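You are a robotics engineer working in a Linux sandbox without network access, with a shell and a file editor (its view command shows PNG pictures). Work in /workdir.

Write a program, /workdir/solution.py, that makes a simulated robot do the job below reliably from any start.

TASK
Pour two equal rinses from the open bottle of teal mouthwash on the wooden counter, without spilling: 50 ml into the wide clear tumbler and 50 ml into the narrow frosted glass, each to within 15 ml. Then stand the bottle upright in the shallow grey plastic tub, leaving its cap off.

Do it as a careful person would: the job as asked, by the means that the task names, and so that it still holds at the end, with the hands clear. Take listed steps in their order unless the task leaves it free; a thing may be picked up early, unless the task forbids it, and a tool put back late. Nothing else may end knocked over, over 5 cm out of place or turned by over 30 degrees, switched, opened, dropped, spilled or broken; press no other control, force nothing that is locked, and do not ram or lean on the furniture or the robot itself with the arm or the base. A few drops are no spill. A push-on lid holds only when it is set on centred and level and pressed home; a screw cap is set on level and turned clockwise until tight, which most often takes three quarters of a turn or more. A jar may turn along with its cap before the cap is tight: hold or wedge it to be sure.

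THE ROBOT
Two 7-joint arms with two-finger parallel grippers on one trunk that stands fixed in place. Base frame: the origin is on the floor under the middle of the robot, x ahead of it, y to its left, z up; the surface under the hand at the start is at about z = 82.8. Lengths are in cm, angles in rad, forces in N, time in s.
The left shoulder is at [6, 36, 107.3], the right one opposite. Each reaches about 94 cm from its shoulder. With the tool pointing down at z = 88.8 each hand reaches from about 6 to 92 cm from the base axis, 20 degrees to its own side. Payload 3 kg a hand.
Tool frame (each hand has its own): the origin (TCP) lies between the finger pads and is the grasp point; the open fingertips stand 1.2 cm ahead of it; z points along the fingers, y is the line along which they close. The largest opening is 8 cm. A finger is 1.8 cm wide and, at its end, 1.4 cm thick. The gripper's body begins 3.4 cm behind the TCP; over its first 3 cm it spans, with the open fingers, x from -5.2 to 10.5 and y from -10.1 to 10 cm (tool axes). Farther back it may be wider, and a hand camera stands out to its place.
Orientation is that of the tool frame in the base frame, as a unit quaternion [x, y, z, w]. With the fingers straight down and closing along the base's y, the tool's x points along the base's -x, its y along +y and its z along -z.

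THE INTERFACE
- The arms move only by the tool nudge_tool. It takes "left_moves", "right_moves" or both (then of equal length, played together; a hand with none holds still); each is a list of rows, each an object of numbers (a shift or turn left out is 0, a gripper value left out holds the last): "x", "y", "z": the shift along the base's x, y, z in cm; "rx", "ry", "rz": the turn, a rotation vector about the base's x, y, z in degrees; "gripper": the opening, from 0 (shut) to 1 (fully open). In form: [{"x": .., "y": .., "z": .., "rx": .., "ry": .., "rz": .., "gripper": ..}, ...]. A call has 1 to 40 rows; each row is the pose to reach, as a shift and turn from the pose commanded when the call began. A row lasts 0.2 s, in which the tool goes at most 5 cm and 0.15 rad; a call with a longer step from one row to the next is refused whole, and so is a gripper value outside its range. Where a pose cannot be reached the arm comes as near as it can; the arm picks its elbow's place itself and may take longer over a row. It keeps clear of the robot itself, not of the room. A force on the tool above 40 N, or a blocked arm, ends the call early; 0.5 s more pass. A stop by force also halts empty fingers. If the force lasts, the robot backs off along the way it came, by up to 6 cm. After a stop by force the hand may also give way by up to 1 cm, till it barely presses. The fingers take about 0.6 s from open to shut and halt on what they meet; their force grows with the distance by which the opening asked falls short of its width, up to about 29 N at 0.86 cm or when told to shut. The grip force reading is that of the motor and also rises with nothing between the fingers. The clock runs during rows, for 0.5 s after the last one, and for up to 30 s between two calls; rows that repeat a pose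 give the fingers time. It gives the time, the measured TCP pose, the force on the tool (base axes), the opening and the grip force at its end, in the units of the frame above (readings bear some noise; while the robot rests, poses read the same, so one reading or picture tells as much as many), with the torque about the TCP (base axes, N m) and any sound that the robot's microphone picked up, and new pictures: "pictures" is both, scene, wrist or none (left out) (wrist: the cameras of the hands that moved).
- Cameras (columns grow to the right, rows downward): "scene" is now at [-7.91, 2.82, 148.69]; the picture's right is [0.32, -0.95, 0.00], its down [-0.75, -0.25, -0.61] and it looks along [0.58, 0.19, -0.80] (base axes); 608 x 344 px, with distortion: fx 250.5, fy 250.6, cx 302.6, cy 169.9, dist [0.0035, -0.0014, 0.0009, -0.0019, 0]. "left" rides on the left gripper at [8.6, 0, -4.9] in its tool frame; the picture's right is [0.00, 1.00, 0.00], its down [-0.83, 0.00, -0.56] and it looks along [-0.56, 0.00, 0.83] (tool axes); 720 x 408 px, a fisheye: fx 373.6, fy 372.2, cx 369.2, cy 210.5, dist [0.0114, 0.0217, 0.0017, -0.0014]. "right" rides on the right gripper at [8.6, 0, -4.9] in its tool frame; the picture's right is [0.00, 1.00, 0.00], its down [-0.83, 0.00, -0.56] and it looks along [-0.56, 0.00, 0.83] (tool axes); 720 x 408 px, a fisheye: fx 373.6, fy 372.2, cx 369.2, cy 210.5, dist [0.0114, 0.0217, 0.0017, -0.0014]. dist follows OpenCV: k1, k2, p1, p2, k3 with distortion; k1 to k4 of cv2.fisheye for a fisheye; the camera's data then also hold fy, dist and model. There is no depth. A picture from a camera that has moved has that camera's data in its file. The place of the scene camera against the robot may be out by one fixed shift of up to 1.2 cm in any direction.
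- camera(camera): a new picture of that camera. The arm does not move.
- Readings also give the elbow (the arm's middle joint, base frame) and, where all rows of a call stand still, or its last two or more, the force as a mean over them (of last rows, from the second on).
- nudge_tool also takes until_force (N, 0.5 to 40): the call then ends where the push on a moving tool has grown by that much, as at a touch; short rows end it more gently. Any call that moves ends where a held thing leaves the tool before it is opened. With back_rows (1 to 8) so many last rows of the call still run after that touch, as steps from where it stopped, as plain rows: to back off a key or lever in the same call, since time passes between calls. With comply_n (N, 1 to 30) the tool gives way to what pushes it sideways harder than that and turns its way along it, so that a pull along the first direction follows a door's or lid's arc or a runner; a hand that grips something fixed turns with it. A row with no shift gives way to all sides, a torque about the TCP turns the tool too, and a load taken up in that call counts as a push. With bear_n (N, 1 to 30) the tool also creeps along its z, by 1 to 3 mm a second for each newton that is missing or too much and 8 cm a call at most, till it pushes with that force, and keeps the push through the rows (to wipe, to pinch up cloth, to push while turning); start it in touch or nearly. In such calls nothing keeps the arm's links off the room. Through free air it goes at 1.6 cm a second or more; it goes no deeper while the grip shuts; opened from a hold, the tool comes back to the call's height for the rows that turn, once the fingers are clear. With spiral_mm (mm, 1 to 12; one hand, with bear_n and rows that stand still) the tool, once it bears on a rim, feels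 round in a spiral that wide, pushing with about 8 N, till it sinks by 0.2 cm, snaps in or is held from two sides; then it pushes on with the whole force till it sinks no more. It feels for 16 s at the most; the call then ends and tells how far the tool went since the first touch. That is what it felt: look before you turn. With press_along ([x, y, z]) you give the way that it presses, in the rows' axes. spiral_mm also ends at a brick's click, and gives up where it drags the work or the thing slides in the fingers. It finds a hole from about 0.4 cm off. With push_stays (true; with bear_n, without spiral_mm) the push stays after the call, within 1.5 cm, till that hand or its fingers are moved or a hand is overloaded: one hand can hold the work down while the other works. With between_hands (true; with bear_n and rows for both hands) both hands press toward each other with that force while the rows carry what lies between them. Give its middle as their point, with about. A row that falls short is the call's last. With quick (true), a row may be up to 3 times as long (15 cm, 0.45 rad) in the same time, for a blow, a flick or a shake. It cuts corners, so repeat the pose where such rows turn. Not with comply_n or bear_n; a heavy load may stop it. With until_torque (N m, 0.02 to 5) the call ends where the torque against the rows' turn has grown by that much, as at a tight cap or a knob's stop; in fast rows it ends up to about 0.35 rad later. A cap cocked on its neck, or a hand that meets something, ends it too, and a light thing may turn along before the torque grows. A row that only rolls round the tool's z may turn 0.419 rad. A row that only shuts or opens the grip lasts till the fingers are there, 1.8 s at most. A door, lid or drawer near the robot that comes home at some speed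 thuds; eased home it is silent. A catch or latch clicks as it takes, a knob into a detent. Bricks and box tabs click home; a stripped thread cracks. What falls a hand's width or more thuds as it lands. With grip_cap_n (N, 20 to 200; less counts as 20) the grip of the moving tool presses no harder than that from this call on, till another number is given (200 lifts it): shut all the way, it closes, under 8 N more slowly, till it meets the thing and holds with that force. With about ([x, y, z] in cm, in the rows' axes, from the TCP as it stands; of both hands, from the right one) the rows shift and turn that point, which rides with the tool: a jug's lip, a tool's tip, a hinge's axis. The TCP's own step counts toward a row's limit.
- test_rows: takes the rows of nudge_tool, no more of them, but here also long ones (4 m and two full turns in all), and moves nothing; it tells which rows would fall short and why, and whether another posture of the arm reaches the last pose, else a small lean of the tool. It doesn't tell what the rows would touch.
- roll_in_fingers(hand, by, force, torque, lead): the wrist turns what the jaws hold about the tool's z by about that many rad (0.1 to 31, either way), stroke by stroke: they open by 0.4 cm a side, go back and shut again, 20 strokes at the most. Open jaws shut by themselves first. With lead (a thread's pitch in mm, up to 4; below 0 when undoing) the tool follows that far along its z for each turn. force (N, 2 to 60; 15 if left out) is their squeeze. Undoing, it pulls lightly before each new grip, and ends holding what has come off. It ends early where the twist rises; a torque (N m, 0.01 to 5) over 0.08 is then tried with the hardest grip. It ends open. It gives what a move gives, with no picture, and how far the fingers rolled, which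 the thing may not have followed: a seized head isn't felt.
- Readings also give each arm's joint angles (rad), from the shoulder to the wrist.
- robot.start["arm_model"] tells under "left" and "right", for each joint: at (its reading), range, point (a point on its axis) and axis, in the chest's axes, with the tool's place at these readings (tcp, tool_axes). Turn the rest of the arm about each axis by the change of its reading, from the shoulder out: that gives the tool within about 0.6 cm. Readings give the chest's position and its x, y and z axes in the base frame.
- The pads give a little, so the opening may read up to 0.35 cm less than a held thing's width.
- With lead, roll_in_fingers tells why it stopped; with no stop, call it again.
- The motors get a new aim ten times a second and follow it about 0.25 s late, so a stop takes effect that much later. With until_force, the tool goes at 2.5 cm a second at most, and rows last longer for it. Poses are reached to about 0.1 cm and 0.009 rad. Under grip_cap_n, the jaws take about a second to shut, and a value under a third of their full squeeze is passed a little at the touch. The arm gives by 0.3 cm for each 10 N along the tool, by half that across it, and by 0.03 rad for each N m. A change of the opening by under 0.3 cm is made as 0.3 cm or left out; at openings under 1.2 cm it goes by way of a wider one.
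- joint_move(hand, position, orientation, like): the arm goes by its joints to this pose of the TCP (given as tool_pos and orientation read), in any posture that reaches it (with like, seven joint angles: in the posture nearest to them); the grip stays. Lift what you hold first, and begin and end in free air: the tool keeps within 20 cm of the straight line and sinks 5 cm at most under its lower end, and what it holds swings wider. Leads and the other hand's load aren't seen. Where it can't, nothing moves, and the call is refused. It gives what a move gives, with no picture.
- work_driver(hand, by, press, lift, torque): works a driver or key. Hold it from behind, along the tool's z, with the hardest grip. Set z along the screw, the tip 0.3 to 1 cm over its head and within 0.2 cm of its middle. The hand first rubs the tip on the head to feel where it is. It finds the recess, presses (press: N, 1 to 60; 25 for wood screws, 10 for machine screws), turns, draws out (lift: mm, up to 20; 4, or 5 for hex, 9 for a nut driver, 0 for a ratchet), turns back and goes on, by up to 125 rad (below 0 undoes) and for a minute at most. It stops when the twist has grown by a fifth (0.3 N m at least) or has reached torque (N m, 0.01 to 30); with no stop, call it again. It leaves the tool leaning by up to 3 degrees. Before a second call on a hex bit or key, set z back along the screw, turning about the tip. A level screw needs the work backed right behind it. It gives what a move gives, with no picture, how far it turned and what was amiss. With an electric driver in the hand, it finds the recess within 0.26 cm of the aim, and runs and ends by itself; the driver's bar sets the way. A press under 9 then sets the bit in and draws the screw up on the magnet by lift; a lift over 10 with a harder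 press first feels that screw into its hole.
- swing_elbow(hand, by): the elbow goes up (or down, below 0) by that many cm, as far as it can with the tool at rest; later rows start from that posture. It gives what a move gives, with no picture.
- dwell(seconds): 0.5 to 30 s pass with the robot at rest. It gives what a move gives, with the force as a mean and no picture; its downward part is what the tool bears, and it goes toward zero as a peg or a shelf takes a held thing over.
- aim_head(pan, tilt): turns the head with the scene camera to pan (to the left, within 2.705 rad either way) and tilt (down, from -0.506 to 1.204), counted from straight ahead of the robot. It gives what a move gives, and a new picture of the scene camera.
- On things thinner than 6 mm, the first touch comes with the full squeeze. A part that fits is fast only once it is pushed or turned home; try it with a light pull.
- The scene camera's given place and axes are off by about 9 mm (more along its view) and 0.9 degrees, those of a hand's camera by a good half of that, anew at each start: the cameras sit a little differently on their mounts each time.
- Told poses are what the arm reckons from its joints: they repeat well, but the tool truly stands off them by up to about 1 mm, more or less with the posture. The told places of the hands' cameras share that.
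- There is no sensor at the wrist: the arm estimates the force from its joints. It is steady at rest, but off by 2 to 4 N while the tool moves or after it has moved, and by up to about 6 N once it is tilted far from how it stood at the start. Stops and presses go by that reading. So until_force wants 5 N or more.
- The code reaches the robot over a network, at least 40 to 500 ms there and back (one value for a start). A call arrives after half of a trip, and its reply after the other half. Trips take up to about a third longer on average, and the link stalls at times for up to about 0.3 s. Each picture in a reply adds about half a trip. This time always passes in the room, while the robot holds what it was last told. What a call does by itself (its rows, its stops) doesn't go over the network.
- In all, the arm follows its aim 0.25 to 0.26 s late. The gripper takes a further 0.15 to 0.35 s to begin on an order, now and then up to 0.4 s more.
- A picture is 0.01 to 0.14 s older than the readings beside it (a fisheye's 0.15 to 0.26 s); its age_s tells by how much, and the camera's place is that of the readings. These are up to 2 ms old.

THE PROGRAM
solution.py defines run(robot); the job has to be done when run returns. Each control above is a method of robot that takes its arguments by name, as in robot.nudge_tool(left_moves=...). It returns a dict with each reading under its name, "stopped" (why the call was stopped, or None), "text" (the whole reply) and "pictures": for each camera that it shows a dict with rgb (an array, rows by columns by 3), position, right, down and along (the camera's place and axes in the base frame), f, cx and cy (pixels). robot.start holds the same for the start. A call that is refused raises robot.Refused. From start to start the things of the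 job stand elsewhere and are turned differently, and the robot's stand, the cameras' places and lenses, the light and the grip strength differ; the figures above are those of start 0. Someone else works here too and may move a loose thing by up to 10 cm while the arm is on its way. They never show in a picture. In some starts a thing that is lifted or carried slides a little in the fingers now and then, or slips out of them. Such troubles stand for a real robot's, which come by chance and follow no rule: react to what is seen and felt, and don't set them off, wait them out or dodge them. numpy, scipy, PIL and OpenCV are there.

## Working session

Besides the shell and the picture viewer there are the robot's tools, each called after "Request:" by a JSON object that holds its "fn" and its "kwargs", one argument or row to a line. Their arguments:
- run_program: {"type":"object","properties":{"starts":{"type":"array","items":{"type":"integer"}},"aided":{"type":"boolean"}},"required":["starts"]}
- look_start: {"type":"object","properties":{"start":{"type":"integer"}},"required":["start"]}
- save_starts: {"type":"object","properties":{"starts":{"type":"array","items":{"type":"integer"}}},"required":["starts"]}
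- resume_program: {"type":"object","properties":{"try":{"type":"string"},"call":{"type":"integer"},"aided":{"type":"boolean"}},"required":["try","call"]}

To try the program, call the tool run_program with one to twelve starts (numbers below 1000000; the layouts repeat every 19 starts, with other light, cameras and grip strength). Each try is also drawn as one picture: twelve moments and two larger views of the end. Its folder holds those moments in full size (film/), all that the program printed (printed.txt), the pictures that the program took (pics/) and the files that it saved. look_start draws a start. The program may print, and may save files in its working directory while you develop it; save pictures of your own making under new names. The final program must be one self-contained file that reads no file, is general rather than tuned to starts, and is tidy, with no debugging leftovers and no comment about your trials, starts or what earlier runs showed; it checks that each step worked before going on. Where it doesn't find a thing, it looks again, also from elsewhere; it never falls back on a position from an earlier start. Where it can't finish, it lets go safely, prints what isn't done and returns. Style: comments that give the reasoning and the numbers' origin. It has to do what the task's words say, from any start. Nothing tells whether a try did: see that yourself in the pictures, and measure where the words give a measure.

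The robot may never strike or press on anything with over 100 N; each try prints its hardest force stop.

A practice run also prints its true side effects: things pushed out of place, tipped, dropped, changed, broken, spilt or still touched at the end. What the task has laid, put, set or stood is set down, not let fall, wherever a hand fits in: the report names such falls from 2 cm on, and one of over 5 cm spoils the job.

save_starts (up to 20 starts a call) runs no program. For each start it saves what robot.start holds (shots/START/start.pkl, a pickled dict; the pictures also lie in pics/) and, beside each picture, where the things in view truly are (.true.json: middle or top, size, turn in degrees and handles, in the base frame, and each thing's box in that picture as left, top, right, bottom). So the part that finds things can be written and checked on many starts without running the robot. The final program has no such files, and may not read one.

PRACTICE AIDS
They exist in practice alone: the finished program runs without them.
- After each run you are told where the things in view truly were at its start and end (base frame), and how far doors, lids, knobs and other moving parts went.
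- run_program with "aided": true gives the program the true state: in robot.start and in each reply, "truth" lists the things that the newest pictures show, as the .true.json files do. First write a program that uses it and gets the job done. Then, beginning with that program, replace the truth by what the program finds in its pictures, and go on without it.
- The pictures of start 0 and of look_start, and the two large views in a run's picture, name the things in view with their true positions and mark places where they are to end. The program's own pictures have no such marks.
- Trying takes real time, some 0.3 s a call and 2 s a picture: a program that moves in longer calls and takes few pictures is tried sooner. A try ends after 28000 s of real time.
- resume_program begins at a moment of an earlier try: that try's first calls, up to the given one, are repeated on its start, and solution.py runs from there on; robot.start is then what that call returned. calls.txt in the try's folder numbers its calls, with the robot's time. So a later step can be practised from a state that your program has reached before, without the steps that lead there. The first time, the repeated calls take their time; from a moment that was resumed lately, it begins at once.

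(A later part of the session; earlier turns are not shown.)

```bash
cd /workdir/dev; cat parts/70_job.py
```

```text
# ---------------------------------------------------------------------------- the job

def parking(hand, pitch=90.0):
    """Out to the side and 37 cm over the counter, where the arm is in no one's way."""
    return pose((38, 52 * SIDE[hand], 120), tool_axes(180.0, pitch))


def survey_poses(hand):
    """Four views from 35 cm over the counter.  The wrist turns by 135 degrees between them,
    which sets the errors of the camera's mount apart from those of the things' places."""
    s = SIDE[hand]
    return [pose((x, s * y - 4, z), tool_axes(180.0 + s * swing, pitch))
            for x, y, z, swing, pitch in ((67, 18, 119, -85, 82), (54, 17, 116, -35, 82),
                                          (49, 0, 121, 0, 85), (58, -8, 117, 50, 82))]


class Hold:
    """The bottle in a hand, meant for these steps.  first and seen are its slides from the place
    that this style of grip gives it, as the hand's camera saw them at first and last."""

    # After sliding by 2.5 cm the pads would be off the flat faces.  A step is begun only up to the
    # first of these, and broken off at the second, which leaves room for the way to a new grip.
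    WORN, SPENT = 0.7, 1.4

    def __init__(self, hand, style, steps, seen):
        self.hand, self.style, self.steps = hand, style, steps
        self.first = self.seen = seen
        self.first_grip = self.grip()

    def grip(self):
        """The tool's pose in the bottle's frame.  At first the bottle stood centred between the
        pads, so only the shift along its wide side was real, and the rest is the camera's error."""
        return np.linalg.inv(displaced(np.eye(4), self.seen - self.first * [0, 1, 1, 1])) @ GRIPS[self.style]

    def slid(self):
        return norm(place_of(self.grip()) - place_of(self.first_grip))

    def track(self, view, tool):
        """Follow the bottle's slides.  It mostly sits still, so another place, anywhere on its way down
        and out of the fingers, has to match clearly better.  If the collar is hidden, nothing changes."""
        bottle = tool @ np.linalg.inv(GRIPS[self.style])
        seen, score = fit_collar(view, bottle, self.seen, (-0.12, 0.12), (-0.12, 0.12), (-0.15, 0.15))
        anywhere = np.r_[self.first[:3], self.seen[3]]
        other, rival = fit_collar(view, bottle, anywhere, (-1.2, 2.7), (-0.3, 0.3), (-2.7, 0.45))
        if rival > score + 0.15:
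            seen, score = other, rival
        if score > 0.35:
            self.seen = fit_lean(view, bottle, seen)


class Job:
    def __init__(self, robot):
        self.arms = Arms(robot)
        self.todo = [*RINSES, 'tub']
        self.poured = dict.fromkeys(RINSES, 0.0)
        self.room = self.hold = self.filled = None
        self.marks = {}             # how well each (hand, style of grip, step) can be done
        self.mishaps = Counter()    # how often each (hand, style of grip) has gone wrong
        self.tried = None           # the last of those that was tried
        self.half_hidden = set()    # things that a picture missed, though a search found them unmoved

    # ------------------------------------------------------------------------ going places

    def limb(self, hand):
        return Limb(hand, self.arms.opening(hand), None if hand in self.free_hands() else self.hold.grip())

    def balls(self, hand):
        return self.limb(hand).balls(self.arms.tool(hand))

    def travel(self, hand, goal, then=(), rest=0):
        """Go to the goal through free air, if the arm can also go on from there through the
        poses in then, and back.  Returns whether it went."""
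        onward = [through(goal, [*then, *then[-2::-1], goal], spin=16.0)] if len(then) else []
        for path in routes(self.room, self.limb(hand), self.arms.tool(hand), goal, self.balls(OTHER[hand])):
            if self.arms.reaches(hand, np.concatenate([path] + onward)):
                self.arms.follow(hand, path, rest)
                return True
        return False

    def park(self, hand):
        if norm(place_of(self.arms.tool(hand)) - place_of(parking(hand))) < 2:
            return
        for _ in range(3):
            if self.travel(hand, parking(hand, 90.0 if hand in self.free_hands() else 70.0)):
                return
            self.arms.move(hand, [shifted(self.arms.tool(hand), 5 * UP)])
        raise Setback(f'the {hand} arm finds no way out')

    # ------------------------------------------------------------------------ looking

    def tour(self):
        """Pictures of the whole counter, from both hands in turn."""
        views = []
        for hand in ('right', 'left'):
            for tool in survey_poses(hand):
                self.arms.move(hand, [tool], rest=1)
                views.append(self.arms.look(hand))
            self.arms.move(hand, [parking(hand)])
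        return views

    def closer_views(self, name):
        """Up to four pictures of where a thing is thought to be, from well apart, by the free hands."""
        views, seen_from = [], []
        for hand in self.free_hands():
            others = self.balls(OTHER[hand])
            for _, tool in viewpoints(self.room, hand, name, 50, others, others)[:150]:
                fresh = all(norm(place_of(tool) - place) > 16 for place in seen_from)
                if len(views) < 4 and fresh and self.travel(hand, tool, rest=1):
                    views.append(self.arms.look(hand))
                    seen_from.append(place_of(tool))
            self.park(hand)
        return views

    def survey(self):
        """Find the things, the room and the cameras' true mounts, and see how full the bottle is."""
        views = [self.arms.view(hand) for hand in SIDE]
        self.arms.move('left', [parking('left')])
        views += self.tour()
        calibrate(views, search_counter(views, 1.2)[0], self.arms.mounts)
        for attempt in range(3):
            things, scores = search_counter(views, 0.3)
            calibrate(views, things, self.arms.mounts)
            self.room = Room(views, things)
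            weakest = min(scores, key=scores.get)
            if scores[weakest] > 0.55:
                break
            if attempt == 2:
                raise Unfinished(f'the {weakest} was not found')
            views += self.closer_views(weakest)
        yaw, level = read_bottle(views, things['bottle'].place)
        things['bottle'] = things['bottle']._replace(yaw=yaw)
        self.filled = (level - FLASK_FLOOR) * FLASK_SECTION

    def find_again(self, name):
        """Look for a thing up to 13 cm from where it was; returns whether it was found."""
        things = self.room.things
        for _ in range(2):
            views = self.closer_views(name)
            thing, score = search_near(views, name, things[name], 13) if views else (None, 0)
            if score > 0.3:
                things[name] = thing._replace(yaw=read_bottle(views, thing.place)[0]) if name == 'bottle' else thing
                self.marks.clear()
            if score > 0.5:
                return True
        return False

    def locate(self, name, view):
        """Make sure that a thing still stands where it did, and correct its place.  The picture is
        from just over it and places it to 0.2 cm.  Part of a rim may be hidden, but not of the collar."""
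        thing = self.room.things[name]
        place, score = sight(view, name, thing, 2.0)
        if score > (0.6 if name == 'bottle' else 0.4) and norm(place - thing.place) < 1.3:
            self.room.things[name] = Thing(place, fit_yaw(view, place) if name == 'bottle' else thing.yaw)
        elif name not in self.half_hidden:
            raise Missing(name)

    def track(self, view=None):
        """See how the bottle sits in the fingers; returns the picture."""
        hand = self.hold.hand
        if self.arms.opening(hand) < 1.0:
            raise Missing('bottle', 'in the fingers any more')
        view = view or self.arms.look(hand)
        self.hold.track(view, self.arms.tool(hand))
        return view

    def held_bottle(self):
        return self.arms.tool(self.hold.hand) @ np.linalg.inv(self.hold.grip())

    # ------------------------------------------------------------------------ choosing hands

    def content(self):
        return self.filled - sum(self.poured.values())

    def remains(self, name):
        """What the bottle is to keep after the rinse in this glass."""
        return self.filled - RINSE * (RINSES.index(name) + 1)

    def ways(self, hand, grip, step):
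        if step == 'tub':
            return tub_stands(self.room, hand, grip)
        return pours(self.room, hand, grip, step, self.remains(step))

    def prospects(self):
        """For each hand and style of grip, the steps that it does well from now on without a
        new grip, and a mark for them.  Well is a mark of 1.2, or as good as any other's."""
        options = list(itertools.product(SIDE, range(len(GRIPS))))
        for (hand, style), step in itertools.product(options, self.todo):
            if (hand, style, step) not in self.marks:
                ways = self.ways(hand, GRIPS[style], step)
                self.marks[hand, style, step] = ways[0][0] if ways else -np.inf
        best = {step: max(self.marks[(*option, step)] for option in options) for step in self.todo}
        if best[self.todo[0]] == -np.inf:
            raise Unfinished(f'neither arm reaches the {self.todo[0]}')
        prospects = {}
        for option in options:
            marks = {step: self.marks[(*option, step)] for step in self.todo}
            steps = list(itertools.takewhile(lambda step: marks[step] > min(1.2, best[step] - 0.25), self.todo))
            # The less steep grip lies deeper on the flask, so it wins a tie.
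            worth = sum(1 + marks[step] / 4 for step in steps) - 0.2 * option[1] - 2 * self.mishaps[option]
            prospects[option] = steps, worth
        return prospects

    # ------------------------------------------------------------------------ taking and setting down

    def take(self):
        """Take the bottle with the hand and grip that get farthest, and lift it."""
        bottle = self.room.things['bottle']
        ends = pose(bottle.place, about(2, bottle.yaw + np.array([0.0, 180.0])))
        options = []
        for (hand, style), (steps, worth) in self.prospects().items():
            for mark, end in ranked(rate_stands(self.room, hand, GRIPS[style], ends), ends):
                # A cramped way to the bottle, with a mark under 1.4, soon costs more than a new grip.
                options.append((worth + 2.5 * min(mark, 1.4) + mark / 4, hand, style, steps, end))
        for _, hand, style, steps, end in sorted(options, key=lambda option: -option[0]):
            self.tried = hand, style
            self.park(OTHER[hand])
            if abs(self.arms.opening(hand) - OPEN) > 0.3:
                self.arms.set_fingers(hand, OPEN)
            grip = GRIPS[style]
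            if self.travel(hand, end @ shifted(grip, BACK_OFF), [end @ grip, end @ shifted(grip, LIFT)], rest=1):
                return self.grasp(hand, style, steps, end)
        raise Unfinished('neither hand can get at the bottle')

    def grasp(self, hand, style, steps, bottle):
        """From over the mouth, close on the bottle and lift it, gently at first.  If it turns out to
        stand over 10 degrees askew, the hand's way was checked for the wrong yaw, and nothing is done."""
        arms, grip = self.arms, GRIPS[style]
        self.locate('bottle', arms.look(hand))
        seen = self.room.things['bottle']
        swing = wrap(seen.yaw - azimuth_of(bottle[:3, 0]), 180)
        if abs(swing) > 10:
            return
        bottle = pose(seen.place, about(2, swing) @ axes_of(bottle))
        arms.move(hand, [bottle @ shifted(grip, share * BACK_OFF) for share in (0.85, 0)], step=1.5)
        arms.set_fingers(hand, 0)
        view, held = arms.look(hand), arms.tool(hand) @ np.linalg.inv(grip)
        seen, score = fit_collar(view, held, np.zeros(4), (-0.9, 0.9), (-0.3, 0.3), (-0.4, 0.7))
        # The pads give, so the opening reads up to 0.35 cm less than the flask's thickness.
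        if abs(arms.opening(hand) - (HELD - 0.15)) > 0.4 or score < 0.35 or abs(seen[0]) > 0.8:
            self.let_go(hand, bottle @ shifted(grip, BACK_OFF))
            raise Setback('the fingers did not close on the bottle\'s flat faces')
        self.hold = Hold(hand, style, steps, fit_lean(view, held, seen))
        arms.follow(hand, shifted(arms.tool(hand), np.multiply.outer([0.04, 0.12, 0.25, 0.45, 0.7, 1], LIFT)))

    def let_go(self, hand, clear):
        """Open the fingers and draw them off the standing bottle, to the pose clear."""
        self.hold = None
        self.arms.set_fingers(hand, OPEN)
        self.arms.move(hand, [clear], step=1.5, rest=1)

    def set_down(self, bottle):
        """Lower the bottle from LIFT over this pose until it stands, let go, and see that it stands."""
        arms, hand = self.arms, self.hold.hand
        # It is felt down from above the tub's rim; the arm stops 0.25 s late, so it ends slowly.
        self.track()
        arms.move(hand, [shifted(bottle, height * UP) @ self.hold.grip() for height in (11, 3.8)], step=3.0)
        self.track()
        for height, step in ((0.7, 0.5), (-1.8, 0.2), (-1.8, 0.2)):
            met = arms.feel(hand, shifted(bottle, height * UP) @ self.hold.grip(), step)
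            self.track()
            foot = place_of(self.held_bottle()) - place_of(bottle)
            # Between the tub's rim and its floor there is nothing to touch but for a drift of the force.
            if met and not 0.7 < foot[2] < 1.6:
                break
        if not met or foot[2] > 0.7:
            arms.move(hand, [shifted(arms.tool(hand), LIFT - foot[2] * UP)], step=3.0)
            raise Setback('the bottle met something on its way down' if met else 'the bottle met no floor')
        self.room.things['bottle'] = Thing(np.r_[(place_of(bottle) + foot)[:2], TOP], azimuth_of(bottle[:3, 0]))
        self.let_go(hand, shifted(arms.tool(hand), axes_of(bottle) @ BACK_OFF))
        self.locate('bottle', arms.look(hand))

    def go_over(self, stands):
        """Carry the bottle to LIFT over the first of these poses that the arm reaches; returns it."""
        grip = self.hold.grip()
        for _, bottle in stands[:6]:
            then = [bottle @ grip, bottle @ shifted(grip, BACK_OFF)]
            if self.travel(self.hold.hand, shifted(bottle, LIFT) @ grip, then):
                return bottle
        return None

    def stand_aside(self, takers):
        """Stand the bottle on free wood, where one of the takers (hand, style, worth) can get at it."""
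        hand, grip = self.hold.hand, self.hold.grip()
        self.park(OTHER[hand])
        now = self.arms.tool(hand)
        spots = self.room.free_spots()
        spot, yaw = grid(range(len(spots)), range(0, 360, 15))
        bottles = pose(spots[spot.astype(int)], about(2, yaw))
        # A near place is preferred, the more so if the bottle has slid; a cm counts like two degrees.
        effort = norm(place_of(bottles) - place_of(now)) + np.abs(wrap(yaw - yaw_and_lean(now)[0])) / 2
        marks = rate_stands(self.room, hand, grip, bottles) - effort * (1 + 3 * self.hold.slid()) / 150
        best = np.argsort(-marks)[:400]
        bottles, marks = bottles[best], marks[best]
        if takers:
            ends = [bottles, bottles @ pose(0 * UP, about(2, 180.0))]
            marks = marks + np.max([rate_stands(self.room, taker, GRIPS[style], end) + worth
                                    for taker, style, worth in takers for end in ends], 0)
        bottle = self.go_over(ranked(marks, bottles))
        if bottle is None:
            raise Setback('no place was reached to stand the bottle')
        self.set_down(bottle)

    # ------------------------------------------------------------------------ the steps

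    def pour_plans(self, name):
        """Ways to pour with this hold, by how well they can be done and watched: each with the
        holding hand's poses, and with poses from which the other hand's camera sees the glass."""
        hand, grip = self.hold.hand, self.hold.grip()
        limb, plans = self.limb(hand), []
        for mark, way in self.ways(hand, grip, name)[:12]:
            tools = way.sweep(self.room, grip, self.remains(name))
            options = viewpoints(self.room, OTHER[hand], name, 30, limb.balls(tools), limb.balls(tools[-5:]))
            if options:
                plans.append((mark + 0.7 * options[0][0], way, tools, [tool for _, tool in options[:12]]))
        return [plan[1:] for plan in sorted(plans, key=lambda plan: -plan[0])]

    def pour(self, name):
        """Work on a glass's rinse; returns False if this hold cannot get at it."""
        hand, watcher = self.hold.hand, OTHER[self.hold.hand]
        self.park(watcher)
        for way, tools, lookouts in self.pour_plans(name):
            if self.travel(hand, tools[0], tools[1:], rest=1):
                self.locate(name, self.track())
                if self.hold.slid() > Hold.WORN:
                    return True
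                if any(self.travel(watcher, tool) for tool in lookouts):
                    self.fill(way)
                    return True
        return False

    def fill(self, way):
        """Pour, and top up, until the glass holds its rinse or the bottle needs a new grip."""
        arms, name, hand = self.arms, way.name, self.hold.hand
        self.locate(name, self.track())
        try:
            # The gauge's first picture is taken 12 degrees short of the flow, with the hand's shadow in place.
            arms.follow(hand, self.tipping(way, tilt_for(self.content(), way.roll) - 12))
            gauge = Gauge(name, self.room.things[name].place, arms.look(OTHER[hand]), self.poured[name])
            for _ in range(4):
                self.track()
                if self.hold.slid() > Hold.SPENT:
                    return
                self.dose(way, gauge)
                print(f'The {name} holds {self.poured[name]:.0f} ml.')
                # A top-up brings about 10 ml, so it is worth it only if 7 ml are missing.
                if self.poured[name] > RINSE - 7:
                    self.todo.remove(name)
                    return
            raise Unfinished(f'the level in the {name} does not rise to a rinse')
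        finally:
            arms.follow(hand, self.tipping(way, ENTRY_TILT))

    def tipping(self, way, tilt, spin=8.0):
        """The holding hand's path to this tilt, with the lip over the glass all the way."""
        tilts = tilts_between(tilt_of(self.held_bottle()), tilt, 0.9 * spin)[1:]
        return through(self.arms.tool(self.hold.hand), way.tools(self.room, self.hold.grip(), tilts), spin=spin)

    def dose(self, way, gauge):
        """Tip the bottle bit by bit, by what the other hand's camera reads in the glass.  The flow
        dies away in about 2 s at each tilt, so the glass is bound for what it holds plus 2 s of the
        present flow.  That is kept a fifth over what was missing: safe however late a reply comes,
        and brisk to the end, for a trickle may drip beside the glass."""
        arms, name, hand = self.arms, way.name, self.hold.hand
        content, missing = self.content(), RINSE - self.poured[name]
        onset, enough = (tilt_for(content - out, way.roll) for out in (0, missing))
        per_degree = 20 / (tilt_for(content - 20, way.roll) - onset)
        # The stream starts about 3 degrees past the reckoned onset, which is sure to 3 degrees.
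        tilt = onset - 3
        times, levels = [arms.reading['time_s']], [self.poured[name]]
        for _ in range(30):
            own, watching = arms.follow_in_view(hand, self.tipping(way, tilt, 3.0))
            self.poured[name] = max(gauge.read(watching), levels[-1])
            times.append(arms.reading['time_s'])
            levels.append(self.poured[name])
            flow = np.polyfit(times[-3:], levels[-3:], 1)[0]
            # Stop now if that comes nearer to a rinse than after another round.  What runs out
            # until the bottle is tipped back is about half of what a round brings.
            if levels[-1] + flow * (times[-1] - times[-2]) > RINSE:
                break
            self.track(own)
            short = RINSE + missing / 5 - levels[-1] - 2 * flow
            # Half of the correction in each round damps the gauge's noise.  If the tilt gets 10 degrees
            # past what should do, the bottle is tipped back and the glass is read at rest.
            tilt = tilt_of(self.held_bottle()) + np.clip(0.5 * short / per_degree, -2, 2)
            if tilt > enough + 10 or self.hold.slid() > Hold.SPENT:
                break
        arms.follow(hand, self.tipping(way, tilt - 12), rest=3)
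        self.poured[name] = gauge.read(arms.look(OTHER[hand]))

    def put_in_tub(self):
        """Stand the bottle in the tub; returns False if this hold cannot get at it."""
        hand, grip = self.hold.hand, self.hold.grip()
        self.park(OTHER[hand])
        # Right over the tub the bottle would hide it, so the hand first looks from beside or behind it.
        looks = [(shifted(bottle, LIFT + axes_of(bottle) @ aside) @ grip, bottle)
                 for _, bottle in self.ways(hand, grip, 'tub')[:3] for aside in ((0, 14, 0), (0, -14, 0), (-17, 0, 0))]
        here = place_of(self.arms.tool(hand))
        for tool, bottle in sorted(looks, key=lambda l: norm(place_of(l[0]) - here) - 20 * posture(hand, l[0])[0]):
            if self.travel(hand, tool, [shifted(bottle, LIFT) @ grip, bottle @ grip], rest=1):
                self.locate('tub', self.track())
                break
        bottle = self.go_over(self.ways(hand, self.hold.grip(), 'tub'))
        if bottle is None:
            return False
        self.set_down(bottle)
        self.locate('tub', self.arms.look(hand))
        return True

    def advance(self):
        """Do the next thing that brings the job on."""
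        if not self.hold:
            # A standing bottle whose middle is 1.5 cm within the tub's rim can only be in the tub.
            things = self.room.things
            if self.todo == ['tub'] and gap_to('tub', things['tub'], things['bottle'].place + UP) < -1.5:
                self.todo.clear()
            else:
                self.take()
            return
        self.track()
        hold, step = self.hold, self.todo[0]
        # The way into the tub is no longer than that to a new grip.
        if step not in hold.steps or hold.slid() > Hold.WORN and step != 'tub':
            self.stand_aside([(*option, worth) for option, (steps, worth) in self.prospects().items() if steps])
        elif not (self.put_in_tub() if step == 'tub' else self.pour(step)):
            self.marks[hold.hand, hold.style, step] = -np.inf
            hold.steps = []

    def recover(self, setback):
        """Look for what was missed, or else for what the hand was bound for."""
        things, missed = self.room.things, isinstance(setback, Missing)
        name = setback.name if missed else self.todo[0] if self.hold else 'bottle'
        self.mishaps[self.tried] += not missed
        if self.hold and name == 'bottle':
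            # A bottle that slipped as it was lifted stands right under the hand.
            hand, last, self.hold = self.hold.hand, self.held_bottle(), None
            things[name] = Thing(np.r_[place_of(last)[:2], TOP], 0.0)
            self.arms.set_fingers(hand, OPEN)
            return self.locate(name, self.arms.look(hand))
        for hand in sorted(SIDE, key=lambda hand: hand not in self.free_hands()):
            self.park(hand)
        before = things[name].place
        if not self.find_again(name) and missed:
            raise Unfinished(f'the {name} no longer stands where it was, and was not found near there')
        if missed and name != 'bottle' and norm(things[name].place - before) < 0.7:
            self.half_hidden.add(name)

    def free_hands(self):
        return [hand for hand in SIDE if not (self.hold and self.hold.hand == hand)]

    def work(self):
        """The job takes five to ten advances; the limits only keep it from going on for ever."""
        self.survey()
        setbacks, pending = 0, None
        for _ in range(80):
            try:
                if pending:
                    self.recover(pending)
                pending = None
                self.advance()
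            except Setback as setback:
                print(f'Setback: {setback}.')
                setbacks, pending = setbacks + 1, pending if isinstance(pending, Missing) else setback
            if not self.todo or setbacks > 15:
                break
        if self.todo:
            raise Unfinished('there were too many setbacks')

    def leave(self):
        """Stand the bottle somewhere if it is still held, and take the hands away."""
        for _ in range(3 if self.room else 0):
            try:
                if self.hold:
                    self.stand_aside([])
                for hand in SIDE:
                    self.park(hand)
                return
            except Setback as setback:
                print(f'Setback: {setback}.')
                self.hold = None if isinstance(setback, Missing) else self.hold


def run(robot):
    job = Job(robot)
    try:
        job.work()
    except (Unfinished, Setback) as reason:
        print(f'Stopped: {reason}.')
    finally:
        job.leave()
    for step in job.todo:
        print('Not done: ' + ('the bottle is not in the tub.' if step == 'tub' else f'the rinse in the {step}.'))
    for name in RINSES:
        if job.poured[name] > RINSE + 15:
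            print(f'Not done right: the {name} holds too much.')
```

```bash
cd /workdir/dev; cat parts/20_see.py parts/25_find.py
```

```text
# ---------------------------------------------------------------------------- pictures

class View:
    """A hand camera's picture.  mount, shared by all views of that camera, corrects its told
    pose by a shift (cm) and a turn (degrees) in the camera's own axes."""

    def __init__(self, picture, mount):
        self.rgb = picture['rgb'].astype(np.float32)
        # On this scale a change by the same share counts the same, in light or in shade.
        self.tones = np.log(self.rgb + 20)
        # By what share green exceeds red: about 0.15 on mouthwash, 0 on grey, -0.2 on wood.
        self.tealness = (self.rgb[..., 1] - self.rgb[..., 0]) / (self.rgb[..., 1] + self.rgb[..., 0] + 20)
        self.blurred = {}
        self.mount = mount
        self.told = pose(picture['position'], np.column_stack([picture[k] for k in ('right', 'down', 'along')]))
        self.focal = np.array([picture['f'], picture['fy']])
        self.middle = np.array([picture['cx'], picture['cy']])
        self.series = np.r_[np.array(picture['dist'])[::-1], 1.0]

    def pose(self):
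        return self.told @ pose(self.mount[:3], turn(self.mount[3:]))

    def project(self, points):
        camera = self.pose()
        p = (points - place_of(camera)) @ axes_of(camera)
        radius = np.hypot(p[..., 0], p[..., 1]) + 1e-9
        angle = np.arctan2(radius, p[..., 2])
        stretch = angle * np.polyval(self.series, np.minimum(angle, 1.5) ** 2) / radius
        return p[..., :2] * stretch[..., None] * self.focal + self.middle

    def shows(self, pixels, border=2):
        size = np.array(self.rgb.shape[1::-1])
        return ((pixels > border) & (pixels < size - 1 - border)).all(-1)

    def covered(self, row_sums, points):
        """The sum of an image inside the outline of the convex body with these corners, to a
        fraction of a pixel.  row_sums is the image summed up along its rows (Green's theorem)."""
        hull = cv2.convexHull(self.project(points).astype(np.float32))[:, 0]
        steps = np.roll(hull, -1, 0) - hull
        parts = (np.arange(24) + 0.5) / 24
        path = hull[:, None] + steps[:, None] * parts[:, None] - [0.5, 0]
        sums = ndimage.map_coordinates(row_sums, [path[..., 1], path[..., 0]], order=1, mode='nearest')
        return float(sums.mean(1) @ steps[:, 1])

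    def steps(self, curves, blur):
        """How the tones change across each piece of these curves (n, k, 3), from right to left."""
        pixels = self.project(curves)
        middles = (pixels[:, 1:] + pixels[:, :-1]) / 2
        aside = 1.5 * blur * unit(np.diff(pixels, axis=1))[..., ::-1] * [1, -1]
        image = cv2.GaussianBlur(self.tones, (0, 0), blur) if blur not in self.blurred else self.blurred[blur]
        self.blurred[blur] = image
        return (sample(image, middles + aside) - sample(image, middles - aside)) * self.shows(middles)[..., None]

    def wood(self):
        """Where the picture shows the counter: the hue of most of its orange pixels, in light or
        in shade.  Tiles and basin, even where the wood colours them, are bluer by over 0.08."""
        r, g, b = np.moveaxis(cv2.GaussianBlur(self.rgb, (0, 0), 1.0), -1, 0) + 1
        green, blue = g / r, b / r
        orange = (r > 60) & (green < 0.8) & (blue < 0.6)
        if orange.sum() < 1000:
            return np.zeros_like(orange)
        return (r > 22) & (np.abs(green - np.median(green[orange])) < 0.08) & (blue < np.median(blue[orange]) + 0.08)


def sample(image, pixels):
    """The image at these pixels (rows, columns, 2)."""
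    p = pixels.astype(np.float32)
    return cv2.remap(image, p[..., 0], p[..., 1], cv2.INTER_LINEAR, borderMode=cv2.BORDER_REPLICATE)


class Sheet:
    """A level grid of points with the given spacing: rows run along x, columns along y."""

    def __init__(self, low, high, step):
        self.low, self.step = np.array(low[:2], float), step
        x, y = (np.arange(a, b + step / 2, step) for a, b in zip(low[:2], high[:2]))
        self.xy = np.stack(np.meshgrid(x, y, indexing='ij'), -1)

    def at(self, z):
        return np.dstack([self.xy, np.full(self.xy.shape[:2], z)])

    def within(self, distance, of):
        return norm(self.xy - of[:2]) <= distance

    def peak(self, score):
        """The place and value of the highest score, refined by a parabola."""
        i = np.array(np.unravel_index(np.argmax(score), score.shape))
        value, offset = score[tuple(i)], np.zeros(2)
        for axis, d in enumerate(np.eye(2, dtype=int)):
            if 0 < i[axis] < score.shape[axis] - 1:
                before, after = score[tuple(i - d)], score[tuple(i + d)]
                offset[axis] = (before - after) / (2 * (before - 2 * value + after) - 1e-9)
        return self.low + (i + offset) * self.step, float(value)


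def edge_field(view, points, step):
    """For each point of a grid, (cos, sin) of twice the direction of the edge seen there: of
    length 1 at a clear edge, 0 where there is none.  Doubling the angle makes light and dark
    rims, lines and steps all count alike, as glass shows them on changing backgrounds.
    An edge is clear if the tone changes by more than about 12 % per cm."""
    pixels = view.project(points)
    image = cv2.GaussianBlur(sample(view.tones, pixels), (0, 0), min(0.09 / step, 1.0))
    a, b = (cv2.Sobel(image, cv2.CV_32F, dx, 1 - dx, scale=1 / 8) for dx in (0, 1))
    aa, bb, ab = dot(a, a), dot(b, b), dot(a, b)
    weight = view.shows(pixels) / (aa + bb + (0.12 * step) ** 2)
    return (np.dstack([aa - bb, 2 * ab]) * weight[..., None]).astype(np.float32)


def rim_field(view, sheet, name):
    return edge_field(view, sheet.at(TOP + RIMS[name][0]), sheet.step)


def rim_score(field, sheet, name, yaw=0.0):
    """For each place, how well the edges follow the thing's rim standing there: up to 1."""
    points, normals = rim_outline(name, yaw)
    reach = int(np.abs(points).max() / sheet.step) + 2
    cells = points[:, :2] / sheet.step + reach
    doubled = heading(2 * azimuth_of(normals))[:, :2] / len(points)
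    kernel = np.zeros((2 * reach + 1, 2 * reach + 1, 2), np.float32)
    for neighbour in itertools.product((0, 1), repeat=2):
        cell = np.floor(cells).astype(int) + neighbour
        np.add.at(kernel, tuple(cell.T), doubled * np.prod(1 - np.abs(cells - cell), 1)[:, None])
    return sum(cv2.filter2D(field[..., k], -1, kernel[..., k], borderType=cv2.BORDER_CONSTANT) for k in (0, 1))


def sight(view, name, thing, within):
    """The best match for a thing's rim within that distance of its place: (place, score)."""
    room = within + SOLIDS[name][0] + 2
    sheet = Sheet(thing.place - room, thing.place + room, 0.1)
    score = rim_score(rim_field(view, sheet, name), sheet, name, thing.yaw)
    rough, best = sheet.peak(score * sheet.within(within, thing.place))
    # A blurred rim scores well over a patch of 0.5 cm; the rim stands in the middle of that.
    smooth = ndimage.gaussian_filter(score, 3) * sheet.within(0.6, rough)
    return np.r_[sheet.peak(smooth)[0], TOP], best


# ---------------------------------------------------------------------------- finding things

# The flask's outline as a camera over its mouth sees it, from the back round by the front.
SHOULDER = superellipse(3.68, 2.05, 3.45, 96)[0][np.arange(-48, 49)] + 9.6 * UP


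def search(views, name, sheet, allowed, slack, yaws):
    """The allowed place at which the views, each off by up to slack, agree best on the thing's
    rim: (thing, score).  A rim scores 0.6 to 0.9 where it stands and under 0.5 elsewhere."""
    fields = [rim_field(view, sheet, name) for view in views]
    found = []
    for yaw in yaws if name == 'tub' else (0.0,):
        scores = [ndimage.maximum_filter(rim_score(field, sheet, name, yaw), 1 + 2 * round(slack / sheet.step))
                  for field in fields]
        # Fingers and other things hide a rim in some views, so only the four best ones count.
        votes = np.sort(np.maximum(scores, 0), 0)[-4:].mean(0) * allowed
        place, rank = sheet.peak(ndimage.gaussian_filter(votes, 0.6 * slack / sheet.step))
        found.append((rank, Thing(np.r_[place, TOP], yaw), float(votes[sheet.within(0.5, place)].max())))
    return max(found, key=lambda f: f[0])[1:]


def search_counter(views, slack):
    """The best match for each thing on the whole counter, none standing in another, and its score."""
    sheet = Sheet(*COUNTER, 0.25)
    # The shoulder of the soap dispenser passes for the narrow glass's rim, but its foot is
    # green, where the empty glasses let the wood shine through.
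    feet = np.median([sample(view.tealness, view.project(sheet.at(TOP + 1))) for view in views], 0)
    things, scores = {}, {}
    for name in SOLIDS:
        allowed = ndimage.gaussian_filter(feet, 2) < 0.03 if name in HOLLOWS else np.ones(feet.shape, bool)
        for other, thing in things.items():
            allowed &= gap_to(other, thing, sheet.at(TOP)) > 1.0
        things[name], scores[name] = search(views, name, sheet, allowed, slack, np.arange(0.0, 180.0, 7.5))
    return things, scores


def search_near(views, name, thing, within):
    """The best match for a thing within that distance of where it was, and its score."""
    for reach, slack, swing in ((within, 0.4, np.arange(-90.0, 90.0, 5.0)), (0.8, 0.1, np.arange(-4.0, 4.1))):
        room = reach + SOLIDS[name][0] + 2
        sheet = Sheet(thing.place - room, thing.place + room, max(slack / 2, 0.1))
        yaws = thing.yaw + (swing if within > 2 else swing[np.abs(swing) <= 5])
        found, score = search(views, name, sheet, sheet.within(reach, thing.place), slack, yaws)
        thing = found if name == 'tub' else thing._replace(place=found.place)
    return thing, score


def calibrate(views, things, mounts):
    """Correct the mounts, and the things' places, until all views agree on the rims' middles."""
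    for within in (2.0, 0.8):
        marks = []
        for (k, name), view in itertools.product(enumerate(things), views):
            place, score = sight(view, name, things[name], within)
            if score > 0.5:
                marks.append((k, RIMS[name][0], view, view.project(place + RIMS[name][0] * UP), score))

        def misfit(x):
            for hand, mount in zip(SIDE, x[:12].reshape(2, 6)):
                mounts[hand][:] = mount
            xy = x[12:].reshape(-1, 2)
            # A clear rim is found to 0.6 pixels.  The mounts are off by about 0.5 cm and degrees.
            errors = [(view.project(np.r_[xy[k], TOP + height]) - pixel) * score / 0.5
                      for k, height, view, pixel, score in marks]
            return np.concatenate(errors + [x[:12] / 0.5])

        first = np.concatenate([mounts[hand] for hand in SIDE] + [t.place[:2] for t in things.values()])
        x = optimize.least_squares(misfit, first, loss='soft_l1', f_scale=1.5).x
        misfit(x)
        for name, xy in zip(things, x[12:].reshape(-1, 2)):
            things[name] = things[name]._replace(place=np.r_[xy, TOP])
        things['tub'] = search_near(views, 'tub', things['tub'], 0.8)[0]


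def read_bottle(views, place):
    """The yaw of the standing bottle's wide side and the level in it.  The surface of the
    mouthwash looks dark teal from everywhere, but for where the white collar hides it; the
    walls under it may show the label or mirror the wood, so they count only where they are teal."""
    evidence = []
    for view in views:
        in_sight = sight(view, 'bottle', Thing(place, 0.0), 1.0)[1] > 0.4
        if in_sight and view.shows(view.project(flask_ring(8.0) + place)).all():
            teal = np.clip((view.tealness - 0.03) / 0.04, -1, 1)
            teal = np.where(view.rgb[..., 1] < 115, teal, np.where(view.wood(), -1, -0.3))
            weight = norm(place_of(view.pose()) - place)
            evidence.append((view, weight, np.maximum(teal, 0).cumsum(1), np.minimum(teal, 0).cumsum(1)))

    def misfit(x):
        yaw, level, shift = x[0], np.clip(x[1], 1, 10), np.r_[np.clip(x[2:], -0.5, 0.5), 0]
        floor = apply(about(2, yaw), flask_ring(1.0, inset=FLASK_WALL)) - UP + place + shift
        surface = floor + level * UP
        return -sum(weight * (view.covered(plus, np.vstack([floor, surface])) + 1.5 * view.covered(minus, surface))
                    for view, weight, plus, minus in evidence)

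    rough = min(zip(*grid(range(0, 180, 12), (3, 5, 7, 9), [0], [0])), key=misfit)
    yaw, level = descend(misfit, rough, (6, 1, 0.2, 0.2), 0.03)[:2]
    return yaw, float(np.clip(level, 1, 10))


def shoulder_score(view, bottles, outline, blur):
    """For each of the bottle's poses, what share of this part of SHOULDER lies on an edge."""
    steps = norm(view.steps(carry(bottles, outline), blur))
    return (steps / (steps + 0.035)).mean(1)


def fit_yaw(view, place):
    """The yaw of a standing bottle that is seen from just above, to 2 degrees."""
    yaws, x, y = grid(range(180), *[np.linspace(-0.2, 0.2, 5)] * 2)
    bottles = pose(place + np.column_stack([x, y, 0 * x]), about(2, yaws))
    return yaws[np.argmax(shoulder_score(view, bottles, SHOULDER, 1.0))]


def displaced(bottle, slides):
    """The bottle's poses after each slide: a shift in its own axes, and a lean about its collar."""
    lean, collar = about(1, slides[..., 3]), COLLAR_HEIGHT * UP
    return bottle @ pose(slides[..., :3] + collar - lean @ collar, lean)


def fit_collar(view, bottle, slide, *spans):
    """The slide that puts a held bottle's collar where its camera sees it, sought within the spans
    about the given one, and a score: 0.45 to 1.2 if it is seen.  At 5 cm a pixel is 0.015 cm."""
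    circle = heading(np.arange(-180, 181, 9))
    radii = np.linspace(*RIMS['bottle'][1], 3)

    def score(shifts, blur):
        poses = displaced(bottle, slide + np.pad(np.atleast_2d(shifts), ((0, 0), (0, 1))))
        inner, middle, outer = (norm(view.steps(carry(poses, circle * r + COLLAR_HEIGHT * UP), blur)) for r in radii)
        # The collar is a plain band between two edges, whether it is lighter or darker than its
        # ground.  A part that the stream hides does not count against it, and up to two thirds
        # of its 40 pieces may lie outside the picture.
        match = np.maximum((inner * outer) ** 0.25 - 0.75 * middle ** 0.5, 0)
        return match.sum(1) / np.maximum((inner * outer > 0).sum(1), 14)

    tries = (np.arange(low, high + 0.01, step) for (low, high), step in zip(spans, (0.06, 0.06, 0.15)))
    shifts = np.column_stack(grid(*tries))
    shift = shifts[np.argmax(score(shifts, 2.0) - 0.03 * norm(shifts))]
    shift = descend(lambda s: -score(s, 1.2)[0], shift, (0.03, 0.03, 0.05), 0.005)
    return slide + np.r_[shift, 0], score(shift, 1.2)[0]


def fit_lean(view, bottle, slide):
    """The slide with the lean that a held bottle has, good to about a degree.  The collar tells
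    little of that, but the outline of the shoulder, 4 cm ahead of it, moves 3 pixels a degree."""
    changes = np.arange(-22, 16.1, 0.25)
    slides = slide + np.multiply.outer(changes, [0, 0, 0, 1])
    edge = shoulder_score(view, displaced(bottle, slides), SHOULDER[28:69], 0.8)
    # The mouthwash and the flask's inner wall show like edges; the outline has none 2 to 6 degrees farther out.
    farther_out = np.lib.stride_tricks.sliding_window_view(edge[:-8], 17).max(1)
    return slides[24 + np.argmax(edge[24:] - 0.6 * farther_out - 0.015 * np.abs(changes[24:]))]


class Gauge:
    """Reads how much mouthwash stands in a glass, to about 4 ml, from a camera that stays where it
    took the first picture; the glass held so much then.  What lies behind a glass may look teal
    too, so the level is sought in what has changed since that picture."""

    STEP = 0.02
    HEIGHTS = np.arange(-1.0, 7.0, STEP)        # over the floor of the hollow
    NEAR, FAR = slice(4, 19), slice(27, 42)     # the middle 70 degrees of a ring's two arcs

    def __init__(self, name, place, first, held):
        floor, radius, growth = HOLLOWS[name]
        depths = np.maximum(self.HEIGHTS, 0)
        self.volumes = np.pi * (radius + growth * depths / 2) ** 2 * depths
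        # A ring at each height, but for its sides, where the glass's wall bends the sight.
        arc = azimuth_of(place_of(first.pose()) - place) + np.arange(-55, 56, 5)
        self.rings = (place + np.multiply.outer(floor + self.HEIGHTS, UP)[:, None]
                      + np.multiply.outer(radius + growth * depths, heading(np.r_[arc, arc + 180])))
        # In the tumbler a rinse is only 1.4 cm deep: its near edge is faint and may mislead.
        self.weights = np.repeat((0.6, 1.4) if name == 'tumbler' else (1.0, 1.0), len(arc))
        self.held = held
        self.first = sample(first.tones, first.project(self.rings))
        self.floor_edges = 0

    def read(self, view):
        pixels = view.project(self.rings)
        # Wood turns to teal at the near edge of the floor: that is the zero, whatever the camera's errors.
        blueness = np.median(sample(view.rgb[..., 2] - view.rgb[..., 0], pixels[:, self.NEAR]), 1)
        self.floor_edges += ndimage.gaussian_filter1d(blueness, 4, order=1)
        zero = self.HEIGHTS[np.argmax(self.floor_edges * (np.abs(self.HEIGHTS) < 0.6))]
        # A surface that was just poured on reads 0.08 cm higher than it settles.
        volumes = np.interp(self.HEIGHTS - zero - 0.08, self.HEIGHTS, self.volumes)

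        # Far arcs that have turned teal are under the level, and those that still show wood are over
        # it.  Shadows only make wood more orange.  Before a grey ground a still surface tells nothing.
        tones = sample(view.tones, pixels)
        hue, gain = (t[:, self.FAR] @ [-1, 0.5, 0.5] for t in (tones, tones - self.first))
        under = (gain > 0.1).mean(1) - ((gain < 0.05) & (hue < -0.12)).mean(1)
        evidence = np.cumsum(under * (volumes > self.held)) * self.STEP
        if evidence.max() < 0.1:
            return self.held

        # The surface is the ring across which the loss of red falls off most steeply, all round.
        loss = 1 - np.exp(-np.maximum((tones - self.first) @ [-1, 0.3, 0.3], 0))
        falls = -ndimage.gaussian_filter(loss, (4, 1), order=(1, 0)) / self.STEP
        edge = (np.sign(falls) * np.sqrt(np.abs(falls)) * self.weights).mean(1) * (volumes > self.held)
        best = np.argmax(edge + 0.3 * evidence)
        # A surface scores 0.3 to 0.8, a stream with drops on the wall about 0.1.
        return float(volumes[best]) if edge[best] > 0.15 else self.held
```

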